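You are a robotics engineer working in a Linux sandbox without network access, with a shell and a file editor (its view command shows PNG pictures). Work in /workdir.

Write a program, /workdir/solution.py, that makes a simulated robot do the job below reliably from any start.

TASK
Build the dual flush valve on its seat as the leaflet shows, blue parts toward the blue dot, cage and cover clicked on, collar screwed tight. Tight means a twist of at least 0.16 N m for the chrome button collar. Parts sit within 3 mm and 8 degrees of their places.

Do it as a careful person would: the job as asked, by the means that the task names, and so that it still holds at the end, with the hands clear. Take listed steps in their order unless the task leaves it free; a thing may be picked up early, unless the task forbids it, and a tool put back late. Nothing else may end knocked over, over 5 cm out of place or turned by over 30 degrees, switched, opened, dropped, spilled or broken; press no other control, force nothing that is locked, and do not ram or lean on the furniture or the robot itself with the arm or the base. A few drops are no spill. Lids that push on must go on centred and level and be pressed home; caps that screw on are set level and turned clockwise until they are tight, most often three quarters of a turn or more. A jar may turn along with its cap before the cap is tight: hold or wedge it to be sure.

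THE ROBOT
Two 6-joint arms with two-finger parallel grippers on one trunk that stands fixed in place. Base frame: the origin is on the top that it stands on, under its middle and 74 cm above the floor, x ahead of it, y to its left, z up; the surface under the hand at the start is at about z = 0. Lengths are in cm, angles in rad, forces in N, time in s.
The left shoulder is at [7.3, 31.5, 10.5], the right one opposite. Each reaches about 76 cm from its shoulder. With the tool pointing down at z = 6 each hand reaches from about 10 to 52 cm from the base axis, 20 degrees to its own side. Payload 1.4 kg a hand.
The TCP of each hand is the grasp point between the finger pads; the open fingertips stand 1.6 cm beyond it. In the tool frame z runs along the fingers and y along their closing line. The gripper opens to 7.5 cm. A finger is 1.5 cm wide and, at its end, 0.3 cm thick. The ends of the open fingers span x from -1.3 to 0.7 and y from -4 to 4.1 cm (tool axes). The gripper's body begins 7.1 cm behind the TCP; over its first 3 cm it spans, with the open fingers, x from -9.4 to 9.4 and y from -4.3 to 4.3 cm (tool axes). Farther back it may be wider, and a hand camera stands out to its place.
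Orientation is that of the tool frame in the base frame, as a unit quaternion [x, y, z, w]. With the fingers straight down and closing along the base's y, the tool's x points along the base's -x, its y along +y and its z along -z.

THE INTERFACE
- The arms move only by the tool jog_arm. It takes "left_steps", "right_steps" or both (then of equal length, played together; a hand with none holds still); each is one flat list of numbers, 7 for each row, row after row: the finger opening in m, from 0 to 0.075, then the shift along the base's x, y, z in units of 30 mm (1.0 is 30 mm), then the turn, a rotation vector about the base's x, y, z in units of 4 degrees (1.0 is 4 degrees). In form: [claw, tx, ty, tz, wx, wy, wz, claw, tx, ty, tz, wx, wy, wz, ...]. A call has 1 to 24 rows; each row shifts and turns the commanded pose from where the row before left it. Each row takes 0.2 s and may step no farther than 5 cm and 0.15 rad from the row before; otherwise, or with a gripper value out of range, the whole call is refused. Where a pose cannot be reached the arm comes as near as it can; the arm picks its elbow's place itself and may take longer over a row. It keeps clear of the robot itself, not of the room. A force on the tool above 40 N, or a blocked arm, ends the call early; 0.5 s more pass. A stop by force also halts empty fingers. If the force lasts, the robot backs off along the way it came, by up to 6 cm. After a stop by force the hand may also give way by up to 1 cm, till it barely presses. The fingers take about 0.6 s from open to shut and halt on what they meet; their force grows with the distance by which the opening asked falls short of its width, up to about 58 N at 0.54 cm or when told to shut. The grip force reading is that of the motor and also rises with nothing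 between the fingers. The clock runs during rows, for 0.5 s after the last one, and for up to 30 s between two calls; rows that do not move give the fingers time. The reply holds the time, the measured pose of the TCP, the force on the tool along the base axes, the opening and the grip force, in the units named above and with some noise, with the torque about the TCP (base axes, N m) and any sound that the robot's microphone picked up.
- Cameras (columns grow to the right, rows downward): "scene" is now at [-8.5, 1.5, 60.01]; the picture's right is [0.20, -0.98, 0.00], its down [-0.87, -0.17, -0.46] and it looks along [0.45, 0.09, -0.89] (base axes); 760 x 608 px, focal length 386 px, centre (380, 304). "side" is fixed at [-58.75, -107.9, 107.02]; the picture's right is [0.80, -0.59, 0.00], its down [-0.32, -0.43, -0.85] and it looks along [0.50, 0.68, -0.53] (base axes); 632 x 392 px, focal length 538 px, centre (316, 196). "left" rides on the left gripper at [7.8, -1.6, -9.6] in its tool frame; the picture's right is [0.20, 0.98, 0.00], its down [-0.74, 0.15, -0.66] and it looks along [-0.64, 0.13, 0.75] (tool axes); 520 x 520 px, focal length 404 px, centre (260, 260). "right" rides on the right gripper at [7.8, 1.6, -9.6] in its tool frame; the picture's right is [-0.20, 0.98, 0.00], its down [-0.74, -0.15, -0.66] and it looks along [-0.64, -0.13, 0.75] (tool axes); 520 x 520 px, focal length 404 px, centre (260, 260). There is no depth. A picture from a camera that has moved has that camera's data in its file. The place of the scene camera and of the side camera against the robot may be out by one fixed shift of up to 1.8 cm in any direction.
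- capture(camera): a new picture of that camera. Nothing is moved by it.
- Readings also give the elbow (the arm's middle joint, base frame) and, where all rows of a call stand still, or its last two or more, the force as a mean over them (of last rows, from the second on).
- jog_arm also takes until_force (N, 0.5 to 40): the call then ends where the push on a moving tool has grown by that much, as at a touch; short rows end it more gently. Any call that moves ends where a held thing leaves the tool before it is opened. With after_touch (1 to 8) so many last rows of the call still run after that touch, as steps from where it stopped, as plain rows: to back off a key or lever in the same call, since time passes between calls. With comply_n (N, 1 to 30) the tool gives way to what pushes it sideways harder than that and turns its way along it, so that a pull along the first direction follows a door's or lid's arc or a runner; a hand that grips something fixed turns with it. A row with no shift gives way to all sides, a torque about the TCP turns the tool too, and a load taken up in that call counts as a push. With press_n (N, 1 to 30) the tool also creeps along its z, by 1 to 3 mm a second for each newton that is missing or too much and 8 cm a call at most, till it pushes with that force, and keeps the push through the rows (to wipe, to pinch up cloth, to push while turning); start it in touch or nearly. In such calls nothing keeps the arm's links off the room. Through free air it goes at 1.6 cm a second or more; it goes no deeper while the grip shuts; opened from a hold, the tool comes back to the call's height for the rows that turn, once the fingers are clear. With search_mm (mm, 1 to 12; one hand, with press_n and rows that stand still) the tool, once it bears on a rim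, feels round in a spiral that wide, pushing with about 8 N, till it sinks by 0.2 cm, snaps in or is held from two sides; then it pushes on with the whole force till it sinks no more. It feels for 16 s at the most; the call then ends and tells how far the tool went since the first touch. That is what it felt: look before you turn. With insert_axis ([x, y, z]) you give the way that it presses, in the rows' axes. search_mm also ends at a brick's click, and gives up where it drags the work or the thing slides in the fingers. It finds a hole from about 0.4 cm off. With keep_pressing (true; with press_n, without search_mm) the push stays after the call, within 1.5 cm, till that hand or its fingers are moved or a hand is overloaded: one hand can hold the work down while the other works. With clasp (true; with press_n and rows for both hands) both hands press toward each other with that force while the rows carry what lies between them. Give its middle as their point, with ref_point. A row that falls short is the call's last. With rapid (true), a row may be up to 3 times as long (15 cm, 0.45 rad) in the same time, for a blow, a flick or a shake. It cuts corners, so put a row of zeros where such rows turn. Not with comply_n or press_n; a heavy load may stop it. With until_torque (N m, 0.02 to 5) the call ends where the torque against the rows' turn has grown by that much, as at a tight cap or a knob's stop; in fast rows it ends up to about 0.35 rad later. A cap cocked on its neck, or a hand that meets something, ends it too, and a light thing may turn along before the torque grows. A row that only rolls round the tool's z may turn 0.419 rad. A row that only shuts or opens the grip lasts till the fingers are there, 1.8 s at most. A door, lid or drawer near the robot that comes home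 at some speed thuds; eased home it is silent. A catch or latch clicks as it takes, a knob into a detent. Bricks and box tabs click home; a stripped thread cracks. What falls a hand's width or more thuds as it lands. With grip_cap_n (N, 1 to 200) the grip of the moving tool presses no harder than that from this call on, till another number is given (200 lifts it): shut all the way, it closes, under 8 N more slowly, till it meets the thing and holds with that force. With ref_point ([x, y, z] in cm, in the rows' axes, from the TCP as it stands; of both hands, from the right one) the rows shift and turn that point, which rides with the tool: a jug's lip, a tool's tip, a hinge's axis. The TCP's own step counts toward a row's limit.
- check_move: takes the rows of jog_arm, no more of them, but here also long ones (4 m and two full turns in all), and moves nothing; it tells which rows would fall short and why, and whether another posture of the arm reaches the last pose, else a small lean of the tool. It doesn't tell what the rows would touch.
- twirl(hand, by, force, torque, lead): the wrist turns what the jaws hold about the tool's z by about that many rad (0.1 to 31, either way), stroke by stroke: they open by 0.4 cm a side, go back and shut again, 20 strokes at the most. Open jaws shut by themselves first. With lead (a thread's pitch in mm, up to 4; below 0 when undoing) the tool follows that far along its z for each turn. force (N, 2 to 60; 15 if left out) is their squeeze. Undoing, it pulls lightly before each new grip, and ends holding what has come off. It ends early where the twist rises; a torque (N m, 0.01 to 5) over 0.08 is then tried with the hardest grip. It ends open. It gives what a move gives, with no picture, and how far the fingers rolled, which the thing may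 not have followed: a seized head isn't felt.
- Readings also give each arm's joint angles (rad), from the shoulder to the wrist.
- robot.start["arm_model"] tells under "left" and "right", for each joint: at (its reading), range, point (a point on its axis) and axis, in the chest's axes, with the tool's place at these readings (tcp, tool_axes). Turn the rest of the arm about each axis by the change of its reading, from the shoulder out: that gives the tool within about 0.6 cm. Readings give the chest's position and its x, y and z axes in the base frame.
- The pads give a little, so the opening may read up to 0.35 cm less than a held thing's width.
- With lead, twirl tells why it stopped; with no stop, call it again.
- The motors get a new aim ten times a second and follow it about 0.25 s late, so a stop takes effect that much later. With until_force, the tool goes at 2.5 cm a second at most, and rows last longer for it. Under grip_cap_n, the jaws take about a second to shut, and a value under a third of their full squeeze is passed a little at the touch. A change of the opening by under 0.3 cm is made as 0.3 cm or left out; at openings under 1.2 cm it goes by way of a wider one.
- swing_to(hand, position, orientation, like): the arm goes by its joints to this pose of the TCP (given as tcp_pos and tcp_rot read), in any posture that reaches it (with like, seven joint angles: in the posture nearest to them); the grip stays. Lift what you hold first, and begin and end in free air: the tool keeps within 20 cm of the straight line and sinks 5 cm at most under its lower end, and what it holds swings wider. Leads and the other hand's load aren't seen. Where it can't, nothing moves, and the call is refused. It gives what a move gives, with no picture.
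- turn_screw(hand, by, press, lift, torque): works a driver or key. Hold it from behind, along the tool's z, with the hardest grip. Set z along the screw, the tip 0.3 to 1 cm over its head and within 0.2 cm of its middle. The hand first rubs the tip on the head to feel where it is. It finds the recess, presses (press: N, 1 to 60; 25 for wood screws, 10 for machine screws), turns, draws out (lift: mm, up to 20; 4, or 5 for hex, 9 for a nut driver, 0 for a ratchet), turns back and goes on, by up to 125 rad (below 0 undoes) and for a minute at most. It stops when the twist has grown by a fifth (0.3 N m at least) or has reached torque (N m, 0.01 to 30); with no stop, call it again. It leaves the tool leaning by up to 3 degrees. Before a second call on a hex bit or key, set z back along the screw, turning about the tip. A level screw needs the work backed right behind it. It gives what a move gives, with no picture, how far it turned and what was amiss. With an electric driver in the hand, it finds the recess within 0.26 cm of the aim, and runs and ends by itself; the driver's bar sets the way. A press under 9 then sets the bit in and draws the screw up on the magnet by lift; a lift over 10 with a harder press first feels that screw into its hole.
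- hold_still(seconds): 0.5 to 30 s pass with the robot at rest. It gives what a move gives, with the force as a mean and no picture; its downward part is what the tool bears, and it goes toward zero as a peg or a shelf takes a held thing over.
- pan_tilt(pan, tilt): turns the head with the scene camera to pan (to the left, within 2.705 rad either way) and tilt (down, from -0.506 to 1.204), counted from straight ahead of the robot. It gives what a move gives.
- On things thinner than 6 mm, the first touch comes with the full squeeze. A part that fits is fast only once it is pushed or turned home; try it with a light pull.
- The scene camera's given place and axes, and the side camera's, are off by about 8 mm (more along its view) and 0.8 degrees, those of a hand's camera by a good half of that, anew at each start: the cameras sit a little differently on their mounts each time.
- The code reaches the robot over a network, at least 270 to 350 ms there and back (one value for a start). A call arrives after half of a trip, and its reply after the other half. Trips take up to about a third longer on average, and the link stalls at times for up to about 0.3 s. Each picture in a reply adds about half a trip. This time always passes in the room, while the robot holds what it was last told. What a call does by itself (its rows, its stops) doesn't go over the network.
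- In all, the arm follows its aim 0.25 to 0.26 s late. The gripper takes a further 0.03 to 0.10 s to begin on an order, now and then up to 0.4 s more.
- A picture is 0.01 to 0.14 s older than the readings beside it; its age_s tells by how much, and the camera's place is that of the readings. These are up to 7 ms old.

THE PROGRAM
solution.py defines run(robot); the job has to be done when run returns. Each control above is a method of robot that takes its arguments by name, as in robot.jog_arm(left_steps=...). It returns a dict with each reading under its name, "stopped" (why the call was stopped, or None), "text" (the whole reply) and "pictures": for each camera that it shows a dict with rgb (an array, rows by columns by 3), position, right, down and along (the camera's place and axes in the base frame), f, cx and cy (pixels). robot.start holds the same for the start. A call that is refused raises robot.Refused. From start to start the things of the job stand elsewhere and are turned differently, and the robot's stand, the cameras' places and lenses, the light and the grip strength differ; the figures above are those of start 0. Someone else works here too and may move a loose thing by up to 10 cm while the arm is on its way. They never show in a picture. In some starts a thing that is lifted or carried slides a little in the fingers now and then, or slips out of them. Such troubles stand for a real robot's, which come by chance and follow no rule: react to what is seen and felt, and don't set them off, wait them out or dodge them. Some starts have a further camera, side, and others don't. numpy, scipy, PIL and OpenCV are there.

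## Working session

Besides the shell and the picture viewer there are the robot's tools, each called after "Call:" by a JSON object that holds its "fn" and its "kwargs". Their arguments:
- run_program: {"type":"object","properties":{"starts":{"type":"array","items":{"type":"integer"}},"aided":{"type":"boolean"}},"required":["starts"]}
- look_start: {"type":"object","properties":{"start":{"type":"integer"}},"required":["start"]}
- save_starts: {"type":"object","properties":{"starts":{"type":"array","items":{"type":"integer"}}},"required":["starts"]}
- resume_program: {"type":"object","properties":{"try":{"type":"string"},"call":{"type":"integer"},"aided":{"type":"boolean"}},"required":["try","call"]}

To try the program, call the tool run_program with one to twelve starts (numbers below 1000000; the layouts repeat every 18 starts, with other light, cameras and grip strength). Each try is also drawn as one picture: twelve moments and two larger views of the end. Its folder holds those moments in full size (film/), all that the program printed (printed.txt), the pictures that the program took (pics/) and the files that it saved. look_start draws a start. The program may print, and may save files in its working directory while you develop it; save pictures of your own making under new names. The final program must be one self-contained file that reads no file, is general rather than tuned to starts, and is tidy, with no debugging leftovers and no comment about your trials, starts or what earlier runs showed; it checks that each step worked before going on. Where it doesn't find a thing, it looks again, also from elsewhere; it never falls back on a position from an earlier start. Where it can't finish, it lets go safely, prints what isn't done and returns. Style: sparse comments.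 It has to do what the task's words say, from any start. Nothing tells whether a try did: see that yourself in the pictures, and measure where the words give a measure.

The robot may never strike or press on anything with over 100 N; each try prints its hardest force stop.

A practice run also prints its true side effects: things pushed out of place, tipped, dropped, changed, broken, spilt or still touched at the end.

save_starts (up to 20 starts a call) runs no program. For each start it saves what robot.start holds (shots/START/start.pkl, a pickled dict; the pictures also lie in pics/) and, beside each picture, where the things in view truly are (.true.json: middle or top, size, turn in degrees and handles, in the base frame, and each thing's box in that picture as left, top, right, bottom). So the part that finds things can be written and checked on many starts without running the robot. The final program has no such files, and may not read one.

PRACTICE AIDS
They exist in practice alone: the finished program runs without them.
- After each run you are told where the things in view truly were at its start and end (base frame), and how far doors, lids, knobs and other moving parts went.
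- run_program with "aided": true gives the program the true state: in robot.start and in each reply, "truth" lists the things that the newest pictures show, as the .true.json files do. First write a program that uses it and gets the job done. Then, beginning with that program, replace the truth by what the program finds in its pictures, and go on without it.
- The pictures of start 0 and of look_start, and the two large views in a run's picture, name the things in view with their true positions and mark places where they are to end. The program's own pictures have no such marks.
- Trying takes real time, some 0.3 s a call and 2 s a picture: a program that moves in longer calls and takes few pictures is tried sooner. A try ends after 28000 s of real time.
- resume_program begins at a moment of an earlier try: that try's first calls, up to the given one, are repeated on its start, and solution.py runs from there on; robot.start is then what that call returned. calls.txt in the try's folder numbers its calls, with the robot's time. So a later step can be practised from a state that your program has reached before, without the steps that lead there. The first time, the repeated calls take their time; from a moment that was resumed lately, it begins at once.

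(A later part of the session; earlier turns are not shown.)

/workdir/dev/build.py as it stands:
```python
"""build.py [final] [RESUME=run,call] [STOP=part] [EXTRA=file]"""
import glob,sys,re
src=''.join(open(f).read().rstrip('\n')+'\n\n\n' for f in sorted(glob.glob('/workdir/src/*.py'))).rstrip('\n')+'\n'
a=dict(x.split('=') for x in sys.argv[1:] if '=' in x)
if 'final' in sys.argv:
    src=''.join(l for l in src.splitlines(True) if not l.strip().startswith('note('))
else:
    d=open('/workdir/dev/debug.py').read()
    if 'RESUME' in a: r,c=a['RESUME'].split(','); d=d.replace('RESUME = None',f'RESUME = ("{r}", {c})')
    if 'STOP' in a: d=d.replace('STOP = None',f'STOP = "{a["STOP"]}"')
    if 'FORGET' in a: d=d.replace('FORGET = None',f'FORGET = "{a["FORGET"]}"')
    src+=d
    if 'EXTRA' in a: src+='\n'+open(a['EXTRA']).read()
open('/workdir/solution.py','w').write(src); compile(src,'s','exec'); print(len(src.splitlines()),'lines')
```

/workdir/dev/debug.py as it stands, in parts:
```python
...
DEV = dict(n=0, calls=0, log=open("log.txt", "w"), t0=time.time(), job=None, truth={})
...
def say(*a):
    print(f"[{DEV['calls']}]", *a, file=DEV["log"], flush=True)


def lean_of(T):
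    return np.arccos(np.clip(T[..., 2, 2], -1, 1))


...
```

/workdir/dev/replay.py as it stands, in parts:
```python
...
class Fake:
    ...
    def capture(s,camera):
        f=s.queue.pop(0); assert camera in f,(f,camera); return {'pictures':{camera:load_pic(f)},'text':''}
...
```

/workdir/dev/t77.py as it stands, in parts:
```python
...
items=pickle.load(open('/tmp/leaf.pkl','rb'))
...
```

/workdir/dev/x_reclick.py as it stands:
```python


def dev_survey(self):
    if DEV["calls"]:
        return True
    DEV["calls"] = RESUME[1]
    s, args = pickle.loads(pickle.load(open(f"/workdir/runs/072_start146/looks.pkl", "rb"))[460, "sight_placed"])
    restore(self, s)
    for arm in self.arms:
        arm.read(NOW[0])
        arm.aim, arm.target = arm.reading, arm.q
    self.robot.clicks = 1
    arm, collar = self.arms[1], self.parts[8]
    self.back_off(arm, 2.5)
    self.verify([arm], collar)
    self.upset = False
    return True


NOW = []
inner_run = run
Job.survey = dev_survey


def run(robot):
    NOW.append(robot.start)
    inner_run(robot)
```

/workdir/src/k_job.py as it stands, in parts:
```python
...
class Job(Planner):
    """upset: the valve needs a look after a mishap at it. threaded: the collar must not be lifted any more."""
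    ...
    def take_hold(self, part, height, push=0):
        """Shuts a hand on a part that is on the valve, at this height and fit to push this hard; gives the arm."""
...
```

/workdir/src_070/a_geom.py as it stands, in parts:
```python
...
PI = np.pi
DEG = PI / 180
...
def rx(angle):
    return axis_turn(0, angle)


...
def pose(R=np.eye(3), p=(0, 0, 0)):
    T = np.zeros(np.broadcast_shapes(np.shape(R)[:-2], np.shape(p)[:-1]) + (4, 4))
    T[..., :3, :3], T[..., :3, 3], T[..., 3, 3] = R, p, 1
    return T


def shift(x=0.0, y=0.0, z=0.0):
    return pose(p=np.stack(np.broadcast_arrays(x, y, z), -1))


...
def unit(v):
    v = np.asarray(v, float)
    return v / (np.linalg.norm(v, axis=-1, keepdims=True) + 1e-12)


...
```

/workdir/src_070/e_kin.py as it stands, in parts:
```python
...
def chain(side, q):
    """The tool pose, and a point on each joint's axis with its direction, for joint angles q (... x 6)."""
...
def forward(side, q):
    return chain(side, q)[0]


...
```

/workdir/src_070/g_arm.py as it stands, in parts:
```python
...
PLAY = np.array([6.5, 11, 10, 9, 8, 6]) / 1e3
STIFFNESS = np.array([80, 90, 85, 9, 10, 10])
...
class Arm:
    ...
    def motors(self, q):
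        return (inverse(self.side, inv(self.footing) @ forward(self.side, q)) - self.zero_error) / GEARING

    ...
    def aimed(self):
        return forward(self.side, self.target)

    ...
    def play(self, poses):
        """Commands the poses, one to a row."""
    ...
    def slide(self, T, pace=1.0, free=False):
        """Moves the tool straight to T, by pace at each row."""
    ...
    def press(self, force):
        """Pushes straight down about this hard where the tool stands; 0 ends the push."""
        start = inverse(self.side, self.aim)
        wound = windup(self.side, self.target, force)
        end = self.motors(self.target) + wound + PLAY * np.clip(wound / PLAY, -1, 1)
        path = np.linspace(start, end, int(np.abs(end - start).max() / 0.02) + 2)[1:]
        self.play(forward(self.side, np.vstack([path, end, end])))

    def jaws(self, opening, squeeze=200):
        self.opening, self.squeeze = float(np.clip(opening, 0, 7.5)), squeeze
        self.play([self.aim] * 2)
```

```bash
cd /workdir && grep -v "settle\|hover\|held blue\|held green\|sink\|reach\|inspect\|plan " runs/079_start146/log.txt | cut -c1-170
```

```text
[461] placed collar own 0.54/263 base 0.55/94
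[461]   result collar [-0.1 -0.2 0.3mm 1.4 0.2 0.0deg]
[466]   held again {} [-0.1 -1.7 0.7mm -0.3 0.4 -0.2deg] F [0.01 0.05 0.44] M [-0.02  0.03 -0.02] w 5.54
[467]   pressed {'force': 8} [-0.2 -0.6 -1.2mm -0.4 0.2 0.1deg] F [ 1.    1.47 10.9 ] M [-0.07 -0.05 -0.01] w 5.54
[468]   pressed {'force': 14} [-0.7 -1.6 -2.0mm -0.7 0.3 0.0deg] F [ 0.06  0.92 15.23] M [-0.01 -0.14  0.  ] w 5.54
[469]   pressed {'force': 20} [-2.4 -3.8 -4.6mm -1.2 0.7 0.1deg] F [ 0.02  0.95 20.69] M [ 0.03 -0.11  0.01] w 5.54
[470]    REPLY None ['heard: snap']
[470]   pressed {'force': 26} [-2.5 -4.3 -9.7mm -1.8 1.4 0.0deg] F [ 0.39  1.94 21.67] M [-0.17 -0.42 -0.06] w 5.52
[479]   shove {'k': 0.6} [2.1 -1.1 -0.1mm -0.0 -0.3 -0.3deg] F [-2.57  1.43  1.94] M [-0.12  0.14  0.03] w 5.56
[480]   shove {'k': 0.8} [2.3 -1.0 -0.0mm 0.1 -0.3 -0.2deg] F [-5.44 -0.05 -0.16] M [-0.16  0.1   0.07] w 5.56
[481]   shove {'k': 1.0} [2.6 -0.9 -0.0mm 0.1 -0.3 -0.2deg] F [-5.75  1.22  1.  ] M [-0.16  0.14  0.04] w 5.56
[482]   shove {'k': 1.2} [2.7 -0.6 0.1mm 0.1 -0.3 -0.2deg] F [-6.1   1.19  1.  ] M [-0.17  0.18  0.14] w 5.56
[483]   shove {'k': 1.5} [3.1 -0.5 0.1mm 0.2 -0.4 -0.2deg] F [-10.2   -0.67  -0.52] M [-0.14  0.05  0.11] w 5.56
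[484]   shove {'k': 1.8} [3.5 -0.2 0.1mm 0.2 -0.6 -0.1deg] F [-10.69   0.25  -0.34] M [-0.17  0.16  0.09] w 5.56
[485]   shove {'k': 2.2} [4.1 -0.1 0.1mm 0.2 -0.6 -0.1deg] F [-11.18   1.75   0.54] M [-0.23  0.17  0.06] w 5.56
[486]    REPLY None ['heard: pop']
[489] {'valve cage': ([33.3, -3.2, 7.7], 0), 'grey valve cover': ([33.3, -3.2, 12.5], 0)}
[494]   held again {} [-1.2 -4.6 0.6mm 0.0 0.5 -0.4deg] F [1.53 1.21 0.4 ] M [-0.03 -0.02 -0.05] w 5.52
[496]   pressed {'force': 8} [-2.4 -3.7 -0.5mm -0.8 0.3 -0.1deg] F [-0.39 -1.34  8.47] M [0.22 0.12 0.  ] w 5.52
[497]   pressed {'force': 14} [-2.7 -4.6 -1.5mm -0.9 0.6 -0.2deg] F [ 0.75  0.4  14.4 ] M [ 0.19 -0.04 -0.01] w 5.52
[498]   pressed {'force': 20} [-4.3 -6.4 -3.9mm -1.5 0.9 -0.2deg] F [ 0.57  0.47 19.68] M [ 0.17 -0.14  0.04] w 5.52
[499]   pressed {'force': 26} [-4.6 -7.6 -8.7mm -2.2 1.3 -0.1deg] F [ 1.19  1.03 21.7 ] M [ 0.2  -0.22 -0.02] w 5.52
[500]   pressed {'force': 32} [-4.7 -8.4 -10.0mm -2.4 1.5 -0.1deg] F [ 2.5   1.99 27.85] M [ 0.22 -0.16  0.  ] w 5.52
[501]   pressed {'force': 37} [-4.9 -8.9 -10.5mm -2.7 1.6 -0.2deg] F [ 2.06  1.37 31.13] M [ 0.32 -0.28  0.05] w 5.52
[509]   held again {} [-0.8 -0.3 0.2mm 0.4 -0.2 0.2deg] F [1.02 0.27 1.99] M [0.02 0.12 0.  ] w 5.56
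[510]   pressed {'force': 8} [-0.8 -0.6 -0.9mm -0.2 -0.1 0.1deg] F [1.99 0.95 9.02] M [0.03 0.15 0.08] w 5.56
[511]   pressed {'force': 14} [-1.3 -1.8 -1.6mm -0.5 0.0 0.1deg] F [ 2.25  1.12 13.06] M [0.07 0.24 0.12] w 5.56
[512]   pressed {'force': 20} [-2.1 -2.8 -2.9mm -0.9 0.2 0.1deg] F [ 2.65  0.58 18.47] M [0.12 0.24 0.12] w 5.56
[513]   pressed {'force': 26} [-3.3 -4.0 -6.7mm -1.4 0.7 0.2deg] F [ 1.97  0.82 22.58] M [0.15 0.05 0.1 ] w 5.56
[514]   pressed {'force': 32} [-3.4 -4.3 -9.1mm -1.7 0.8 0.3deg] F [ 3.17  1.91 26.37] M [0.14 0.05 0.15] w 5.56
[515]   pressed {'force': 37} [-3.0 -5.2 -9.6mm -1.8 0.8 0.2deg] F [ 2.87  2.39 30.49] M [ 0.23 -0.07  0.09] w 5.56
[523]   held again {} [-1.0 -0.9 2.6mm 0.6 0.0 -0.3deg] F [1.01 0.67 0.43] M [-0.02  0.    0.04] w 5.52
[524]   pressed {'force': 8} [-0.6 -0.9 -1.2mm -0.6 -0.1 0.1deg] F [ 0.36 -0.23  6.56] M [ 0.15 -0.15 -0.04] w 5.52
[525]   pressed {'force': 14} [-1.0 -2.9 -2.4mm -1.0 -0.1 -0.0deg] F [ 1.52  1.3  11.64] M [-0.01  0.01  0.03] w 5.5
[526]   pressed {'force': 20} [-0.8 -3.8 -3.1mm -1.3 0.0 -0.2deg] F [ 1.51  1.41 16.35] M [ 0.02 -0.08  0.01] w 5.5
[527]   pressed {'force': 26} [-1.9 -5.5 -5.8mm -1.8 0.3 -0.2deg] F [ 1.88  2.01 20.59] M [ 0.08 -0.12 -0.04] w 5.52
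[528]   pressed {'force': 32} [-2.0 -6.0 -9.5mm -2.4 0.8 -0.1deg] F [ 2.71  3.03 24.68] M [ 0.14 -0.19 -0.02] w 5.52
[529]   pressed {'force': 37} [-3.5 -5.3 -10.1mm -2.7 0.7 0.1deg] F [ 4.09  2.53 30.83] M [ 0.19 -0.16 -0.01] w 5.52
[537]   held again {} [-2.1 -1.4 -0.1mm 0.2 -0.1 -0.0deg] F [0.2  0.02 1.38] M [0.01 0.03 0.  ] w 5.54
[538]   pressed {'force': 8} [-1.3 -0.6 -1.0mm -0.1 -0.2 0.2deg] F [0.81 0.86 8.29] M [-0.07  0.09 -0.03] w 5.52
[539]   pressed {'force': 14} [-1.3 -2.2 -1.8mm -0.4 0.1 0.0deg] F [ 1.3   1.19 11.69] M [ 0.02  0.18 -0.01] w 5.52
[540]   pressed {'force': 20} [-2.0 -3.1 -3.1mm -0.7 0.2 0.0deg] F [ 2.23  1.17 18.34] M [0.08 0.14 0.08] w 5.52
[541]   pressed {'force': 26} [-3.3 -4.0 -6.7mm -1.4 0.7 0.1deg] F [ 1.23  0.35 20.22] M [ 0.25 -0.17  0.11] w 5.52
[542]   pressed {'force': 32} [-3.5 -4.6 -8.9mm -2.0 0.9 0.1deg] F [ 1.85  1.25 24.89] M [ 0.25 -0.2   0.06] w 5.52
[543]   pressed {'force': 37} [-4.0 -4.8 -9.4mm -2.0 1.0 0.3deg] F [ 1.76  1.01 28.79] M [ 0.27 -0.18  0.11] w 5.52
[547] 1 {'valve cage': ([33.3, -3.1, 7.6], 0), 'grey valve cover': ([33.3, -3.1, 12.4], 0)}
[547] ===== blue button 146s
[553]   gripped {}  F [-0.7  -0.87  0.23] M [-0.02 -0.01 -0.01] w 1.92
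[578]   sunk {'height': 0.79, 'release': 0.0, 'askew': 0.0}  F [1.89 2.67 3.13] M [-0.03  0.04  0.  ] w 1.9
[583] placed blue button own 0.62/74 0.62/24 base 0.80/85 0.54/57
[583]   result blue button [-1.3 -2.4 1.1mm 7.6 -1.2 4.0deg]
[588]   held again {} [-0.8 -1.1 -1.7mm 0.6 0.4 -0.6deg] F [0.45 0.27 0.1 ] M [-0.03 -0.03  0.02] w 5.54
[589]   pressed {'force': 8} [0.0 -1.2 -1.1mm -0.4 -0.1 0.0deg] F [2.18 1.22 9.64] M [-0.04  0.18  0.  ] w 5.54
[590]   pressed {'force': 14} [-0.6 -2.9 -2.2mm -0.7 0.1 -0.0deg] F [ 1.82  1.65 14.59] M [-0.05  0.14  0.05] w 5.54
[591]   pressed {'force': 20} [-0.9 -4.2 -3.2mm -1.1 0.3 -0.1deg] F [ 0.59  1.06 18.61] M [-0.02 -0.07  0.  ] w 5.54
[592]   pressed {'force': 26} [-2.7 -4.8 -7.7mm -1.9 0.8 0.2deg] F [ 2.22  1.16 22.47] M [ 0.08 -0.07  0.03] w 5.54
[593]    REPLY None ['heard: snap']
[593]   pressed {'force': 32} [-2.2 -6.3 -9.3mm -2.3 0.8 -0.1deg] F [ 2.03  1.25 28.27] M [ 0.2  -0.09  0.09] w 5.54
[602]   shove {'k': 0.6} [-1.3 1.8 0.4mm 0.2 0.3 0.1deg] F [ 0.48 -3.71 -0.85] M [-0.1   0.13  0.06] w 5.54
[603]   shove {'k': 0.8} [-1.4 2.1 0.6mm 0.3 0.1 0.2deg] F [-0.08 -4.88 -1.69] M [-0.1   0.08  0.03] w 5.56
[604]   shove {'k': 1.0} [-1.5 2.3 0.6mm 0.4 0.2 0.3deg] F [-0.72 -5.52 -1.97] M [-0.1   0.    0.12] w 5.56
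[605]   shove {'k': 1.2} [-1.6 2.6 0.8mm 0.5 0.3 0.3deg] F [-1.03 -7.74 -2.41] M [-0.02  0.11  0.13] w 5.56
[606]   shove {'k': 1.5} [-1.7 3.1 0.8mm 0.6 0.2 0.3deg] F [-1.17 -9.34 -3.26] M [-0.01  0.12  0.1 ] w 5.56
[607]    REPLY None ['heard: pop']
[607]   shove {'k': 1.8} [4.1 29.6 10.4mm 6.0 -2.4 2.3deg] F [-0.07 -3.11 -1.94] M [-0.36 -0.08  0.  ] w 5.54
[611] {'valve cage': ([33.3, -3.2, 7.7], 0), 'grey valve cover': ([33.3, -3.2, 12.5], 0)}
[616]   held again {} [-2.1 -2.7 2.9mm 0.2 0.1 -0.4deg] F [0.89 0.46 0.24] M [0.03 0.01 0.02] w 5.5
[617]   pressed {'force': 8} [-0.2 -1.4 -1.4mm -0.4 -0.1 0.0deg] F [ 0.26 -0.03  6.98] M [ 0.03 -0.02  0.01] w 5.5
[618]   pressed {'force': 14} [-1.3 -2.6 -2.1mm -0.9 0.0 0.0deg] F [ 0.7   0.29 12.23] M [ 0.09 -0.08 -0.01] w 5.5
[619]   pressed {'force': 20} [-1.7 -3.3 -2.9mm -1.2 0.2 0.1deg] F [ 1.12  0.29 17.41] M [ 0.15 -0.11 -0.01] w 5.5
[620]   pressed {'force': 26} [-2.2 -5.5 -7.9mm -1.9 0.8 0.0deg] F [ 1.04  0.72 20.66] M [ 0.24 -0.21  0.05] w 5.5
[621]    REPLY None ['heard: snap']
[621]   pressed {'force': 32} [-2.1 -5.7 -10.5mm -2.3 0.9 0.1deg] F [ 2.23  2.14 25.11] M [ 0.2  -0.17 -0.03] w 5.5
[625] 2 {'valve cage': ([33.3, -3.2, 7.6], 0), 'grey valve cover': ([33.3, -3.2, 12.4], 0)}
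[625] ===== green button 274s
[632]   gripped {}  F [-0.8  -0.58  1.17] M [-0.03  0.02  0.05] w 1.92
[639]   set down {} [1.5 0.7 6.4mm -0.1 0.2 -0.0deg] F [ 0.07 -0.2   3.06] M [-0.09  0.04  0.  ] w 1.92
[648]   gripped {}  F [-0.15 -0.28  0.54] M [ 0.02  0.04 -0.02] w 4.0
[667]   sunk {'height': 0.5, 'release': 0.45, 'askew': 0.13}  F [ 1.74 -0.06  5.32] M [-0.01  0.09  0.05] w 4.0
[668]   eased {} [2.2 -0.4 10.6mm 0.0 -0.1 -0.5deg] F [-1.6 -1.2 -2.1] M [ 0.03 -0.02 -0.04] w 4.0
[673] placed green button own 0.62/63 0.58/21 base 0.56/77
[673]   result green button [0.3 -0.7 0.2mm -0.4 -0.9 -1.8deg]
[675] placed blue button own 0.91/58 0.45/24 base 0.57/77
[675]   result blue button [0.2 -0.5 -0.1mm 2.5 -0.1 -1.5deg]
[681]   shove {'k': 0.6} [-0.9 -0.9 -0.3mm -0.2 0.0 0.1deg] F [4.67 1.88 1.11] M [0.05 0.16 0.15] w 5.56
[682]   shove {'k': 0.8} [-2.0 -1.4 -0.7mm -0.4 0.3 0.2deg] F [6.25 3.47 2.32] M [-0.01  0.28  0.15] w 5.56
[683]   shove {'k': 1.0} [-1.8 -2.1 -0.9mm -0.5 0.3 0.2deg] F [5.71 3.21 0.51] M [0.04 0.18 0.13] w 5.56
[684]   shove {'k': 1.2} [-1.9 -2.4 -0.9mm -0.6 0.3 0.1deg] F [7.02 3.47 0.49] M [0.07 0.1  0.17] w 5.56
[685]    REPLY None ['heard: pop']
[685]   shove {'k': 1.5} [-7.6 -8.1 2.0mm -1.3 1.0 0.0deg] F [5.02 2.81 3.98] M [ 0.13 -0.38 -0.04] w 5.54
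[689] {'valve cage': ([33.3, -3.2, 7.7], 0), 'grey valve cover': ([33.3, -3.2, 12.5], 0)}
[694]   held again {} [-0.9 -2.3 2.1mm 0.6 0.1 -0.4deg] F [1.05 0.64 0.77] M [ 0.01  0.1  -0.04] w 5.52
[695]   pressed {'force': 8} [-0.7 -0.3 -1.5mm -0.4 0.0 0.0deg] F [1.64 0.44 7.95] M [0.02 0.01 0.08] w 5.52
[696]   pressed {'force': 14} [-0.7 -1.9 -2.4mm -0.7 0.1 -0.0deg] F [ 0.72  0.37 13.82] M [ 0.05 -0.02  0.06] w 5.52
[697]   pressed {'force': 20} [-1.1 -3.4 -3.3mm -1.3 0.3 -0.1deg] F [ 0.34  0.27 18.22] M [ 0.14 -0.07  0.08] w 5.52
[698]   pressed {'force': 26} [-2.0 -5.2 -8.3mm -2.0 0.8 -0.1deg] F [ 1.75  1.49 21.69] M [ 0.21 -0.22  0.08] w 5.52
[699]   pressed {'force': 32} [-2.4 -5.5 -11.0mm -2.3 0.9 0.1deg] F [ 2.28  1.4  25.96] M [ 0.21 -0.08  0.2 ] w 5.52
[700]   pressed {'force': 37} [-2.4 -6.4 -11.3mm -2.6 0.9 0.0deg] F [ 3.08  3.13 30.69] M [ 0.16 -0.07  0.15] w 5.52
[708]   held again {} [-1.7 -2.0 -0.7mm 0.6 -0.1 -0.3deg] F [ 0.07 -0.16  0.56] M [-0.01  0.12 -0.01] w 5.52
[709]   pressed {'force': 8} [-0.6 -0.5 -0.9mm -0.5 -0.1 0.0deg] F [1.61 0.23 8.03] M [0.06 0.14 0.08] w 5.52
[710]   pressed {'force': 14} [-1.7 -1.4 -1.7mm -0.8 0.2 0.0deg] F [ 2.02  0.64 12.5 ] M [0.15 0.2  0.12] w 5.52
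[711]   pressed {'force': 20} [-1.7 -2.4 -2.4mm -0.9 0.4 0.1deg] F [ 2.43  1.26 16.51] M [0.1  0.22 0.15] w 5.52
[712]   pressed {'force': 26} [-3.0 -3.9 -5.5mm -1.5 0.7 0.1deg] F [ 2.26  1.17 22.51] M [0.14 0.03 0.07] w 5.52
[713]   pressed {'force': 32} [-2.7 -5.1 -8.8mm -1.9 1.1 0.1deg] F [ 3.93  2.84 26.45] M [0.1  0.02 0.06] w 5.52
[714]   pressed {'force': 37} [-3.6 -5.2 -9.5mm -2.1 1.0 0.2deg] F [ 3.37  2.11 29.35] M [ 0.19 -0.05  0.08] w 5.52
[722]   held again {} [-1.2 -3.5 1.5mm 0.5 0.1 -0.3deg] F [1.13 0.8  0.48] M [-0.07  0.05 -0.01] w 5.52
[723]   pressed {'force': 8} [-0.7 -0.3 -1.2mm -0.4 -0.1 0.1deg] F [2.37 1.37 8.91] M [-0.04  0.12  0.05] w 5.52
[724]   pressed {'force': 14} [-1.9 -1.9 -2.2mm -0.9 0.1 0.1deg] F [ 2.9   1.66 12.74] M [-0.09  0.1   0.08] w 5.52
[725]   pressed {'force': 20} [-1.8 -3.0 -3.6mm -1.3 0.3 0.1deg] F [ 2.78  1.71 17.96] M [-0.03  0.14  0.04] w 5.52
[726]   pressed {'force': 26} [-2.1 -5.3 -6.2mm -1.7 0.6 0.1deg] F [ 1.94  1.49 20.56] M [0.04 0.   0.04] w 5.52
[727]   pressed {'force': 32} [-2.2 -5.6 -9.4mm -2.3 0.8 0.1deg] F [ 2.72  2.6  26.92] M [ 0.1  -0.08  0.07] w 5.52
[728]   pressed {'force': 37} [-2.2 -6.4 -10.0mm -2.5 0.8 -0.1deg] F [ 2.72  3.12 30.54] M [ 0.12 -0.13  0.07] w 5.52
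[736]   held again {} [-2.2 -2.8 0.9mm 0.4 -0.1 0.1deg] F [ 0.15 -0.34  1.81] M [0.02 0.05 0.04] w 5.56
[737]   pressed {'force': 8} [-0.7 -0.4 -0.7mm -0.3 0.0 0.1deg] F [1.52 0.08 6.92] M [0.14 0.07 0.02] w 5.56
[738]   pressed {'force': 14} [-1.4 -1.9 -1.7mm -0.7 0.2 -0.0deg] F [ 1.32  0.34 11.64] M [0.14 0.09 0.14] w 5.56
[739]   pressed {'force': 20} [-0.9 -3.4 -2.5mm -1.0 0.2 -0.1deg] F [ 0.53  0.89 17.74] M [ 0.08 -0.02  0.02] w 5.56
[740]   pressed {'force': 26} [-2.9 -4.0 -5.9mm -1.5 0.6 0.1deg] F [ 1.67  1.01 21.16] M [ 0.11 -0.08  0.11] w 5.56
[741]   pressed {'force': 32} [-3.3 -4.5 -8.8mm -2.0 0.9 0.1deg] F [ 3.59  2.81 26.48] M [0.11 0.01 0.07] w 5.56
[742]   pressed {'force': 37} [-3.2 -5.4 -9.4mm -2.1 1.0 0.1deg] F [ 3.06  1.92 30.79] M [ 0.19 -0.13  0.06] w 5.56
[746] 1 {'valve cage': ([33.3, -3.3, 7.6], 0), 'grey valve cover': ([33.3, -3.3, 12.4], 0)}
[750] end 479s
```

```bash
cd /workdir && grep -B3 -A1 "snap" runs/072_start146/log.txt | head -5 | cut -c1-150; cat dev/x_reclick.py > dev/x_pop2.py; cat >> dev/x_pop2.py <<'E'


real_advance = Job.advance


def advance(self, last):
    done = real_advance(self, last)
    if last.name != "collar":
        return done
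    cage = self.parts[2]
    arm = self.take_hold(cage, 8.4, 38)
    arm.jaws(6.9)
    base = arm.T
    say("lean", lean_of(base @ pose(rx(PI))) / DEG, base[:3, 1])

    def at(h):
        arm.jaws(6.9)
        arm.slide(shift(z=h - 8.4 + 0.6) @ base, 0.5, free=True)
        arm.slide(shift(z=h - 8.4) @ base, 0.3, free=True)

    def pop():
        at(12.0)
        arm.jaws(0, 30)
        arm.target = q0 = arm.q
        for k in (6, 8, 9, 10, 11, 12, 13):
            T, points, axes = chain(arm.side, q0)
            wound = np.cross(axes, T[:3, 3] - points) @ np.r_[k * unit(base[:3, 1] * [1, 1, 0])] / 100 / STIFFNESS
            end = arm.motors(q0) + wound + PLAY * np.clip(wound / PLAY, -1, 1)
            arm.play(forward(arm.side, np.array([end, end, end])))
            if self.robot.clicks < 2:
                break
        arm.press(0)
        arm.jaws(6.9)
        self.robot.capture(camera="scene")
        say("popped", k, self.robot.clicks, {n: (t["centre"], t["tilt"]) for n, t in DEV["truth"].items() if "cage" in n or "cover" in n})

    for rep in range(2):
        for h, sq in ((8.4, 20), (7.6, 20), (7.6, 48), (8.4, 48), (8.9, 48), (9.3, 20), (9.3, 48), (7.0, 30)):
            if self.robot.clicks == 2:
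                pop()
            at(h)
            arm.jaws(0, sq)
            arm.target = arm.q
            w = arm.width
            for force in (14, 26, 32, 37):
                if self.robot.clicks < 2:
                    arm.press(force)
            say("TRY", h, sq, "w", w, arm.width, "z", round(arm.aimed[2, 3] - base[2, 3] + 8.4, 2), "force", arm.force, "clicks", self.robot.clicks)
            arm.press(0)
    raise SystemExit


Job.advance = advance
E
python3 dev/build.py RESUME=072_start146,459 EXTRA=dev/x_pop2.py
```

```text
[179]   pressed {'force': 20} [-1.7 3.6 -3.9mm 0.9 0.7 0.0deg] F [ 1.38 -1.89 13.73] M [-0.02  0.07  0.03] w 5.36
[180]   pressed {'force': 26} [-2.8 4.9 -6.7mm 1.3 1.1 0.1deg] F [ 1.2  -2.25 17.62] M [-0.1  -0.01  0.02] w 5.36
[181]   pressed {'force': 32} [-3.7 5.2 -9.5mm 1.9 1.6 -0.2deg] F [ 0.72 -2.04 22.03] M [-0.29 -0.13  0.  ] w 5.36
[182]    REPLY None ['heard: snap']
[182]   pressed {'force': 37} [-3.9 4.8 -13.2mm 2.1 2.0 -0.2deg] F [ 1.8  -3.54 25.39] M [-0.05  0.04  0.08] w 5.36
2991 lines
```

Call:
{"fn": "resume_program", "kwargs": {"try": "runs/071_start146", "call": 459, "aided": true}}

```text
start 146: the program ran to its end; ended at 1799 s after 325 calls; force stops 0; side effects: valve cage is still touched; valve cover is still touched; valve collar is still touched; picture: runs/080_start146/film.png
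truly, at the start (base frame, cm): red valve washer middle [21.7, -11.9, 0.5], turned -60.0 degrees; grey lift tube middle [40.4, 26.6, 3.9], turned 131.0 degrees; blue float middle [34.4, 18.3, 2.1], turned -161.0 degrees; green float middle [47.6, -25.3, 1.3], turned -23.0 degrees; blue dotted button middle [25.2, 11.6, 1.1], turned 111.0 degrees; green dotted button middle [47.7, -9.5, 1.1], turned -178.0 degrees; valve cage middle [20.4, -43.2, 3.1], turned 108.0 degrees; grey valve cover middle [44.8, 13.5, 1.2], turned 109.0 degrees; chrome button collar middle [36.2, -19.9, 1.7], turned 6.0 degrees; valve leaflet middle [61.8, -4.5, 13.3], turned -91.0 degrees
truly, at the end (base frame, cm): red valve washer middle [33.3, -3.3, 2.9], turned -61.0 degrees; grey lift tube middle [33.3, -3.2, 6.7], turned 87.0 degrees; blue float middle [33.3, 1.8, 7.5], turned 137.0 degrees; green float middle [33.4, -8.2, 6.7], turned 55.0 degrees; blue push rod middle [33.3, -2.2, 14.0], turned -60.0 degrees; blue dotted button middle [25.2, 11.6, 1.1], turned 111.0 degrees; green push rod middle [33.3, -4.2, 14.0], turned -92.0 degrees; green dotted button middle [47.7, -9.5, 1.1], turned -178.0 degrees; valve cage middle [33.3, -3.2, 7.6], turned -90.0 degrees; grey valve cover middle [33.3, -3.2, 12.4], turned 90.0 degrees; chrome button collar middle [33.3, -3.2, 13.8], turned 49.0 degrees; valve leaflet middle [61.8, -4.5, 13.3], turned -91.0 degrees
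```

```bash
cd /workdir && grep "TRY\|popped\|lean\|TROUBLE" runs/080_start146/log.txt | cut -c1-170
```

```text
[480] lean 24.866142696822696 [-0.72  0.69  0.  ]
[494] popped 13 2 {'valve cage': ([33.3, -3.2, 7.6], 0), 'grey valve cover': ([33.3, -3.2, 12.4], 0)}
[498] TRY 8.4 20 w 5.54 5.54 z 8.06 force [ 0.26 -0.07  0.3 ] clicks 2
[513] popped 13 2 {'valve cage': ([33.3, -3.2, 7.6], 0), 'grey valve cover': ([33.3, -3.2, 12.4], 0)}
[517] TRY 7.6 20 w 5.48 5.48 z 7.41 force [0.64 0.52 0.89] clicks 2
[532] popped 13 2 {'valve cage': ([33.3, -3.2, 7.6], 0), 'grey valve cover': ([33.3, -3.2, 12.4], 0)}
[536] TRY 7.6 48 w 5.42 5.42 z 7.32 force [-0.19  0.36  1.84] clicks 2
[551] popped 13 2 {'valve cage': ([33.3, -3.2, 7.6], 0), 'grey valve cover': ([33.3, -3.2, 12.4], 0)}
[555] TRY 8.4 48 w 5.52 5.52 z 8.09 force [ 0.06 -0.1   1.09] clicks 2
[570] popped 13 2 {'valve cage': ([33.3, -3.2, 7.6], 0), 'grey valve cover': ([33.3, -3.2, 12.4], 0)}
[574] TRY 8.9 48 w 5.56 5.56 z 8.54 force [0.97 1.11 0.69] clicks 2
[589] popped 13 2 {'valve cage': ([33.3, -3.2, 7.6], 0), 'grey valve cover': ([33.3, -3.2, 12.4], 0)}
[593] TRY 9.3 20 w 5.62 5.62 z 9.25 force [ 0.04  0.26 -0.27] clicks 2
[608] popped 13 2 {'valve cage': ([33.3, -3.2, 7.6], 0), 'grey valve cover': ([33.3, -3.2, 12.4], 0)}
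[612] TRY 9.3 48 w 5.58 5.58 z 9.4 force [1.17 1.33 1.67] clicks 2
[627] popped 13 2 {'valve cage': ([33.3, -3.2, 7.6], 0), 'grey valve cover': ([33.3, -3.2, 12.4], 0)}
[631] TRY 7.0 30 w 5.4 5.4 z 6.51 force [-0.35 -0.25  1.14] clicks 2
[646] popped 13 2 {'valve cage': ([33.3, -3.2, 7.6], 0), 'grey valve cover': ([33.3, -3.2, 12.4], 0)}
[650] TRY 8.4 20 w 5.52 5.52 z 7.84 force [-0.03  0.13 -0.1 ] clicks 2
[665] popped 13 2 {'valve cage': ([33.3, -3.2, 7.6], 0), 'grey valve cover': ([33.3, -3.2, 12.4], 0)}
[669] TRY 7.6 20 w 5.46 5.46 z 7.22 force [-0.04  0.06  0.73] clicks 2
[684] popped 13 2 {'valve cage': ([33.3, -3.2, 7.6], 0), 'grey valve cover': ([33.3, -3.2, 12.4], 0)}
[688] TRY 7.6 48 w 5.44 5.44 z 7.43 force [0.25 0.2  0.96] clicks 2
[703] popped 13 2 {'valve cage': ([33.3, -3.2, 7.6], 0), 'grey valve cover': ([33.3, -3.2, 12.4], 0)}
[707] TRY 8.4 48 w 5.52 5.52 z 8.29 force [0.44 0.67 0.68] clicks 2
[722] popped 13 2 {'valve cage': ([33.3, -3.2, 7.6], 0), 'grey valve cover': ([33.3, -3.2, 12.4], 0)}
[726] TRY 8.9 48 w 5.58 5.58 z 8.96 force [0.5  0.36 1.13] clicks 2
[741] popped 13 2 {'valve cage': ([33.3, -3.2, 7.6], 0), 'grey valve cover': ([33.3, -3.2, 12.4], 0)}
[745] TRY 9.3 20 w 5.62 5.62 z 9.14 force [0.64 1.56 0.26] clicks 2
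[760] popped 13 2 {'valve cage': ([33.3, -3.2, 7.6], 0), 'grey valve cover': ([33.3, -3.2, 12.4], 0)}
[764] TRY 9.3 48 w 5.6 5.6 z 9.18 force [1.59 1.78 1.28] clicks 2
[779] popped 13 2 {'valve cage': ([33.3, -3.2, 7.6], 0), 'grey valve cover': ([33.3, -3.2, 12.4], 0)}
[783] TRY 7.0 30 w 5.4 5.4 z 6.68 force [-0.25  0.11  1.54] clicks 2
```

```bash
cd /workdir && ls && cat dev/t82.py && grep -n "def click_again" -A60 src/k_job.py && grep -n "def take_hold" -A50 src/k_job.py
```

```text
dev
pics
runs
shots
solution.py
src
src_046
src_047
src_050
src_052
src_052b
src_053
src_054
src_060
src_063
src_067
src_068
src_069
src_070
start0
v
exec(open('/workdir/dev/replay.py').read())
seen=set()
for d in sorted(glob.glob('/workdir/runs/0[67][09]_*'))[::-1]:
    run=os.path.basename(d); lay=int(run.split('start')[1])%18
    if lay in seen: continue
    try: job,r=restored(run)
    except Exception as e: continue
    if sum(p.fitted for p in job.parts)<10: continue
    seen.add(lay)
    last=job.parts[-1]; last.T=last.home(); last.fitted=True
    cage=job.parts[2]; out=[]
    for h in (8.4,):
        G=side_grasps(cage,np.arange(-30,50,2.5),[h],[0.4])[0]
        costs,spins=job.fit_costs(cage,G,34)
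        a,g=np.unravel_index(costs.argmin(),costs.shape)
        arm,tool=job.arms[a],cage.home()@spins[a,g]@G[g]
        arm.opening=6.9; arm.held=None
        q=inverse(arm.side,shift(z=np.linspace(0,8.8,12))@tool)
        out.append(f"{costs.min():.1f} {arm.name} n={np.isfinite(costs).sum()} room {job.room(arm,q,6.9).min():.2f} y-axis {tool[:2,1].round(1)} lean {np.degrees(np.arccos(-tool[2,2])):.0f}")
    print(lay,job.seat.T[:2,3].round(),out)
331:    def click_again(self, part):
332-        """Takes the cage by its top or the cover by its rim, stands the valve upright if it leans, and presses."""
333-        cage, height = (part, 8.4) if part.name == "cage" else (part.base, 9.3)
334-        arm = self.take_hold(cage, height, part.push)
335-        upright = cage.home() @ inv(arm.grip)
336-        note("held again", arm=arm, part=part, miss=gap(upright, arm.T))
337-        if norm(gap(arm.T, upright)[:2]) > 0.4:
338-            arm.slide(upright, 0.2)
339-        self.click(arm, self.robot.clicks + 1)
340-        arm.press(0)
341-        self.let_go(arm)
342-        self.back_off(arm, cage.clear)
343-
344-    def tighten_again(self, collar):
345-        collar.T = collar.home()
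346-        arm = self.take_hold(collar, collar.holds[0])
347-        arm.held = collar
348-        self.screw(arm, -UP)
349-        self.let_go(arm)
350-        self.back_off(arm, 2.5)
351-        self.verify([arm], collar)
352-
353-    def put_away(self, arm):
354-        """Sets the held part down on the table: at rest if the grip allows it, else as low as it will go."""
355-        part = arm.held
356-        poses = self.stops(part)[0]
357-        costs, _ = self.table_costs(arm, part, poses, inv(arm.grip)[None], False)
358-        for k in np.argsort(costs[:, 0])[:30]:
359-            cost, spin = self.table_costs(arm, part, poses[k:k + 1], inv(arm.grip)[None], True)
360-            if cost[0, 0] < np.inf:
361-                return self.set_down(arm, poses[k] @ spin[0, 0])
362-        heading, tilt = combinations(np.arange(0, 360, 20) * DEG, np.arange(-30, 46, 15) * DEG)
363-        tools = tool_pose(poses[::len(poses) // 14 + 1, None, :3, 3] * [1, 1, 0], heading, tilt).reshape(-1, 4, 4)
364-        tools[:, 2, 3] = np.maximum(-move(tools @ arm.grip, part.shape.points)[..., 2].min(1), 2.2)
365-        q = inverse(arm.side, np.array([tools, shift(z=3) @ tools, tools @ shift(z=-LOOK)]))
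366-        costs = strain(q).max(0) + move(tools @ arm.grip, part.shape.middle)[:, 2]
367-        costs[self.room(arm, q[0], opening_for(arm.span)) < 0.2] = np.inf
368-        if costs.min() == np.inf:
369-            raise Trouble(f"no place to set the {part.name} down")
370-        self.set_down(arm, tools[costs.argmin()] @ arm.grip)
371-        part.lose(part.middle(), fell=True)
372-
373-    def free_hands(self):
374-        """Backs both hands away from whatever they touch and empties them."""
375-        for arm in self.arms:
376-            for _ in range(3):
377-                try:
378-                    if arm.held and arm.held.guided(arm.T @ arm.grip):
379-                        arm.held.T, arm.held = arm.T @ arm.grip, None
380-                    if arm.held:
381-                        self.lift(arm, spare=2.5)
382-                        self.put_away(arm)
383-                    else:
384-                        arm.jaws(arm.opening or arm.width + 0.7)
385-                        self.back_off(arm)
386-                    break
387-                except MISHAPS as mishap:
388-                    print(f"While freeing the {arm.name} hand: {mishap}")
389-                    note("trouble", what=mishap)
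390-
391-    def persist(self, step, what, tries=8):
309:    def take_hold(self, part, height, push=0):
310-        """Shuts a hand on a part that is on the valve, at this height and fit to push this hard; gives the arm."""
311-        G = side_grasps(part, np.arange(-30, 50, 2.5), [height], [0.4])[0]
312-        for force in (push, 0.86 * push):
313-            costs, spins = self.fit_costs(part, G, force)
314-            if costs.min() < np.inf:
315-                break
316-        else:
317-            raise Trouble(f"the {part.name} cannot be taken on the valve")
318-        a, g = np.unravel_index(costs.argmin(), costs.shape)
319-        arm, tool = self.arms[a], part.home() @ spins[a, g] @ G[g]
320-        self.back_off(arm)
321-        arm.span, arm.opening = part.across, part.across + 1.3
322-        self.go(arm, inverse(arm.side, shift(z=part.clear + HOVER) @ tool))
323-        view = self.valve_views([arm], part)[0][0]
324-        tool = arm.T @ arm.mount @ inv(view.T) @ tool
325-        arm.slide(shift(z=part.clear) @ tool, 0.5, free=True)
326-        arm.slide(tool, 0.5, free=True)
327-        arm.jaws(0, 10 + push)
328-        arm.target, arm.grip = arm.q, inv(G[g])
329-        return arm
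330-
331-    def click_again(self, part):
332-        """Takes the cage by its top or the cover by its rim, stands the valve upright if it leans, and presses."""
333-        cage, height = (part, 8.4) if part.name == "cage" else (part.base, 9.3)
334-        arm = self.take_hold(cage, height, part.push)
335-        upright = cage.home() @ inv(arm.grip)
336-        note("held again", arm=arm, part=part, miss=gap(upright, arm.T))
337-        if norm(gap(arm.T, upright)[:2]) > 0.4:
338-            arm.slide(upright, 0.2)
339-        self.click(arm, self.robot.clicks + 1)
340-        arm.press(0)
341-        self.let_go(arm)
342-        self.back_off(arm, cage.clear)
343-
344-    def tighten_again(self, collar):
345-        collar.T = collar.home()
346-        arm = self.take_hold(collar, collar.holds[0])
347-        arm.held = collar
348-        self.screw(arm, -UP)
349-        self.let_go(arm)
350-        self.back_off(arm, 2.5)
351-        self.verify([arm], collar)
352-
353-    def put_away(self, arm):
354-        """Sets the held part down on the table: at rest if the grip allows it, else as low as it will go."""
355-        part = arm.held
356-        poses = self.stops(part)[0]
357-        costs, _ = self.table_costs(arm, part, poses, inv(arm.grip)[None], False)
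358-        for k in np.argsort(costs[:, 0])[:30]:
359-            cost, spin = self.table_costs(arm, part, poses[k:k + 1], inv(arm.grip)[None], True)
```

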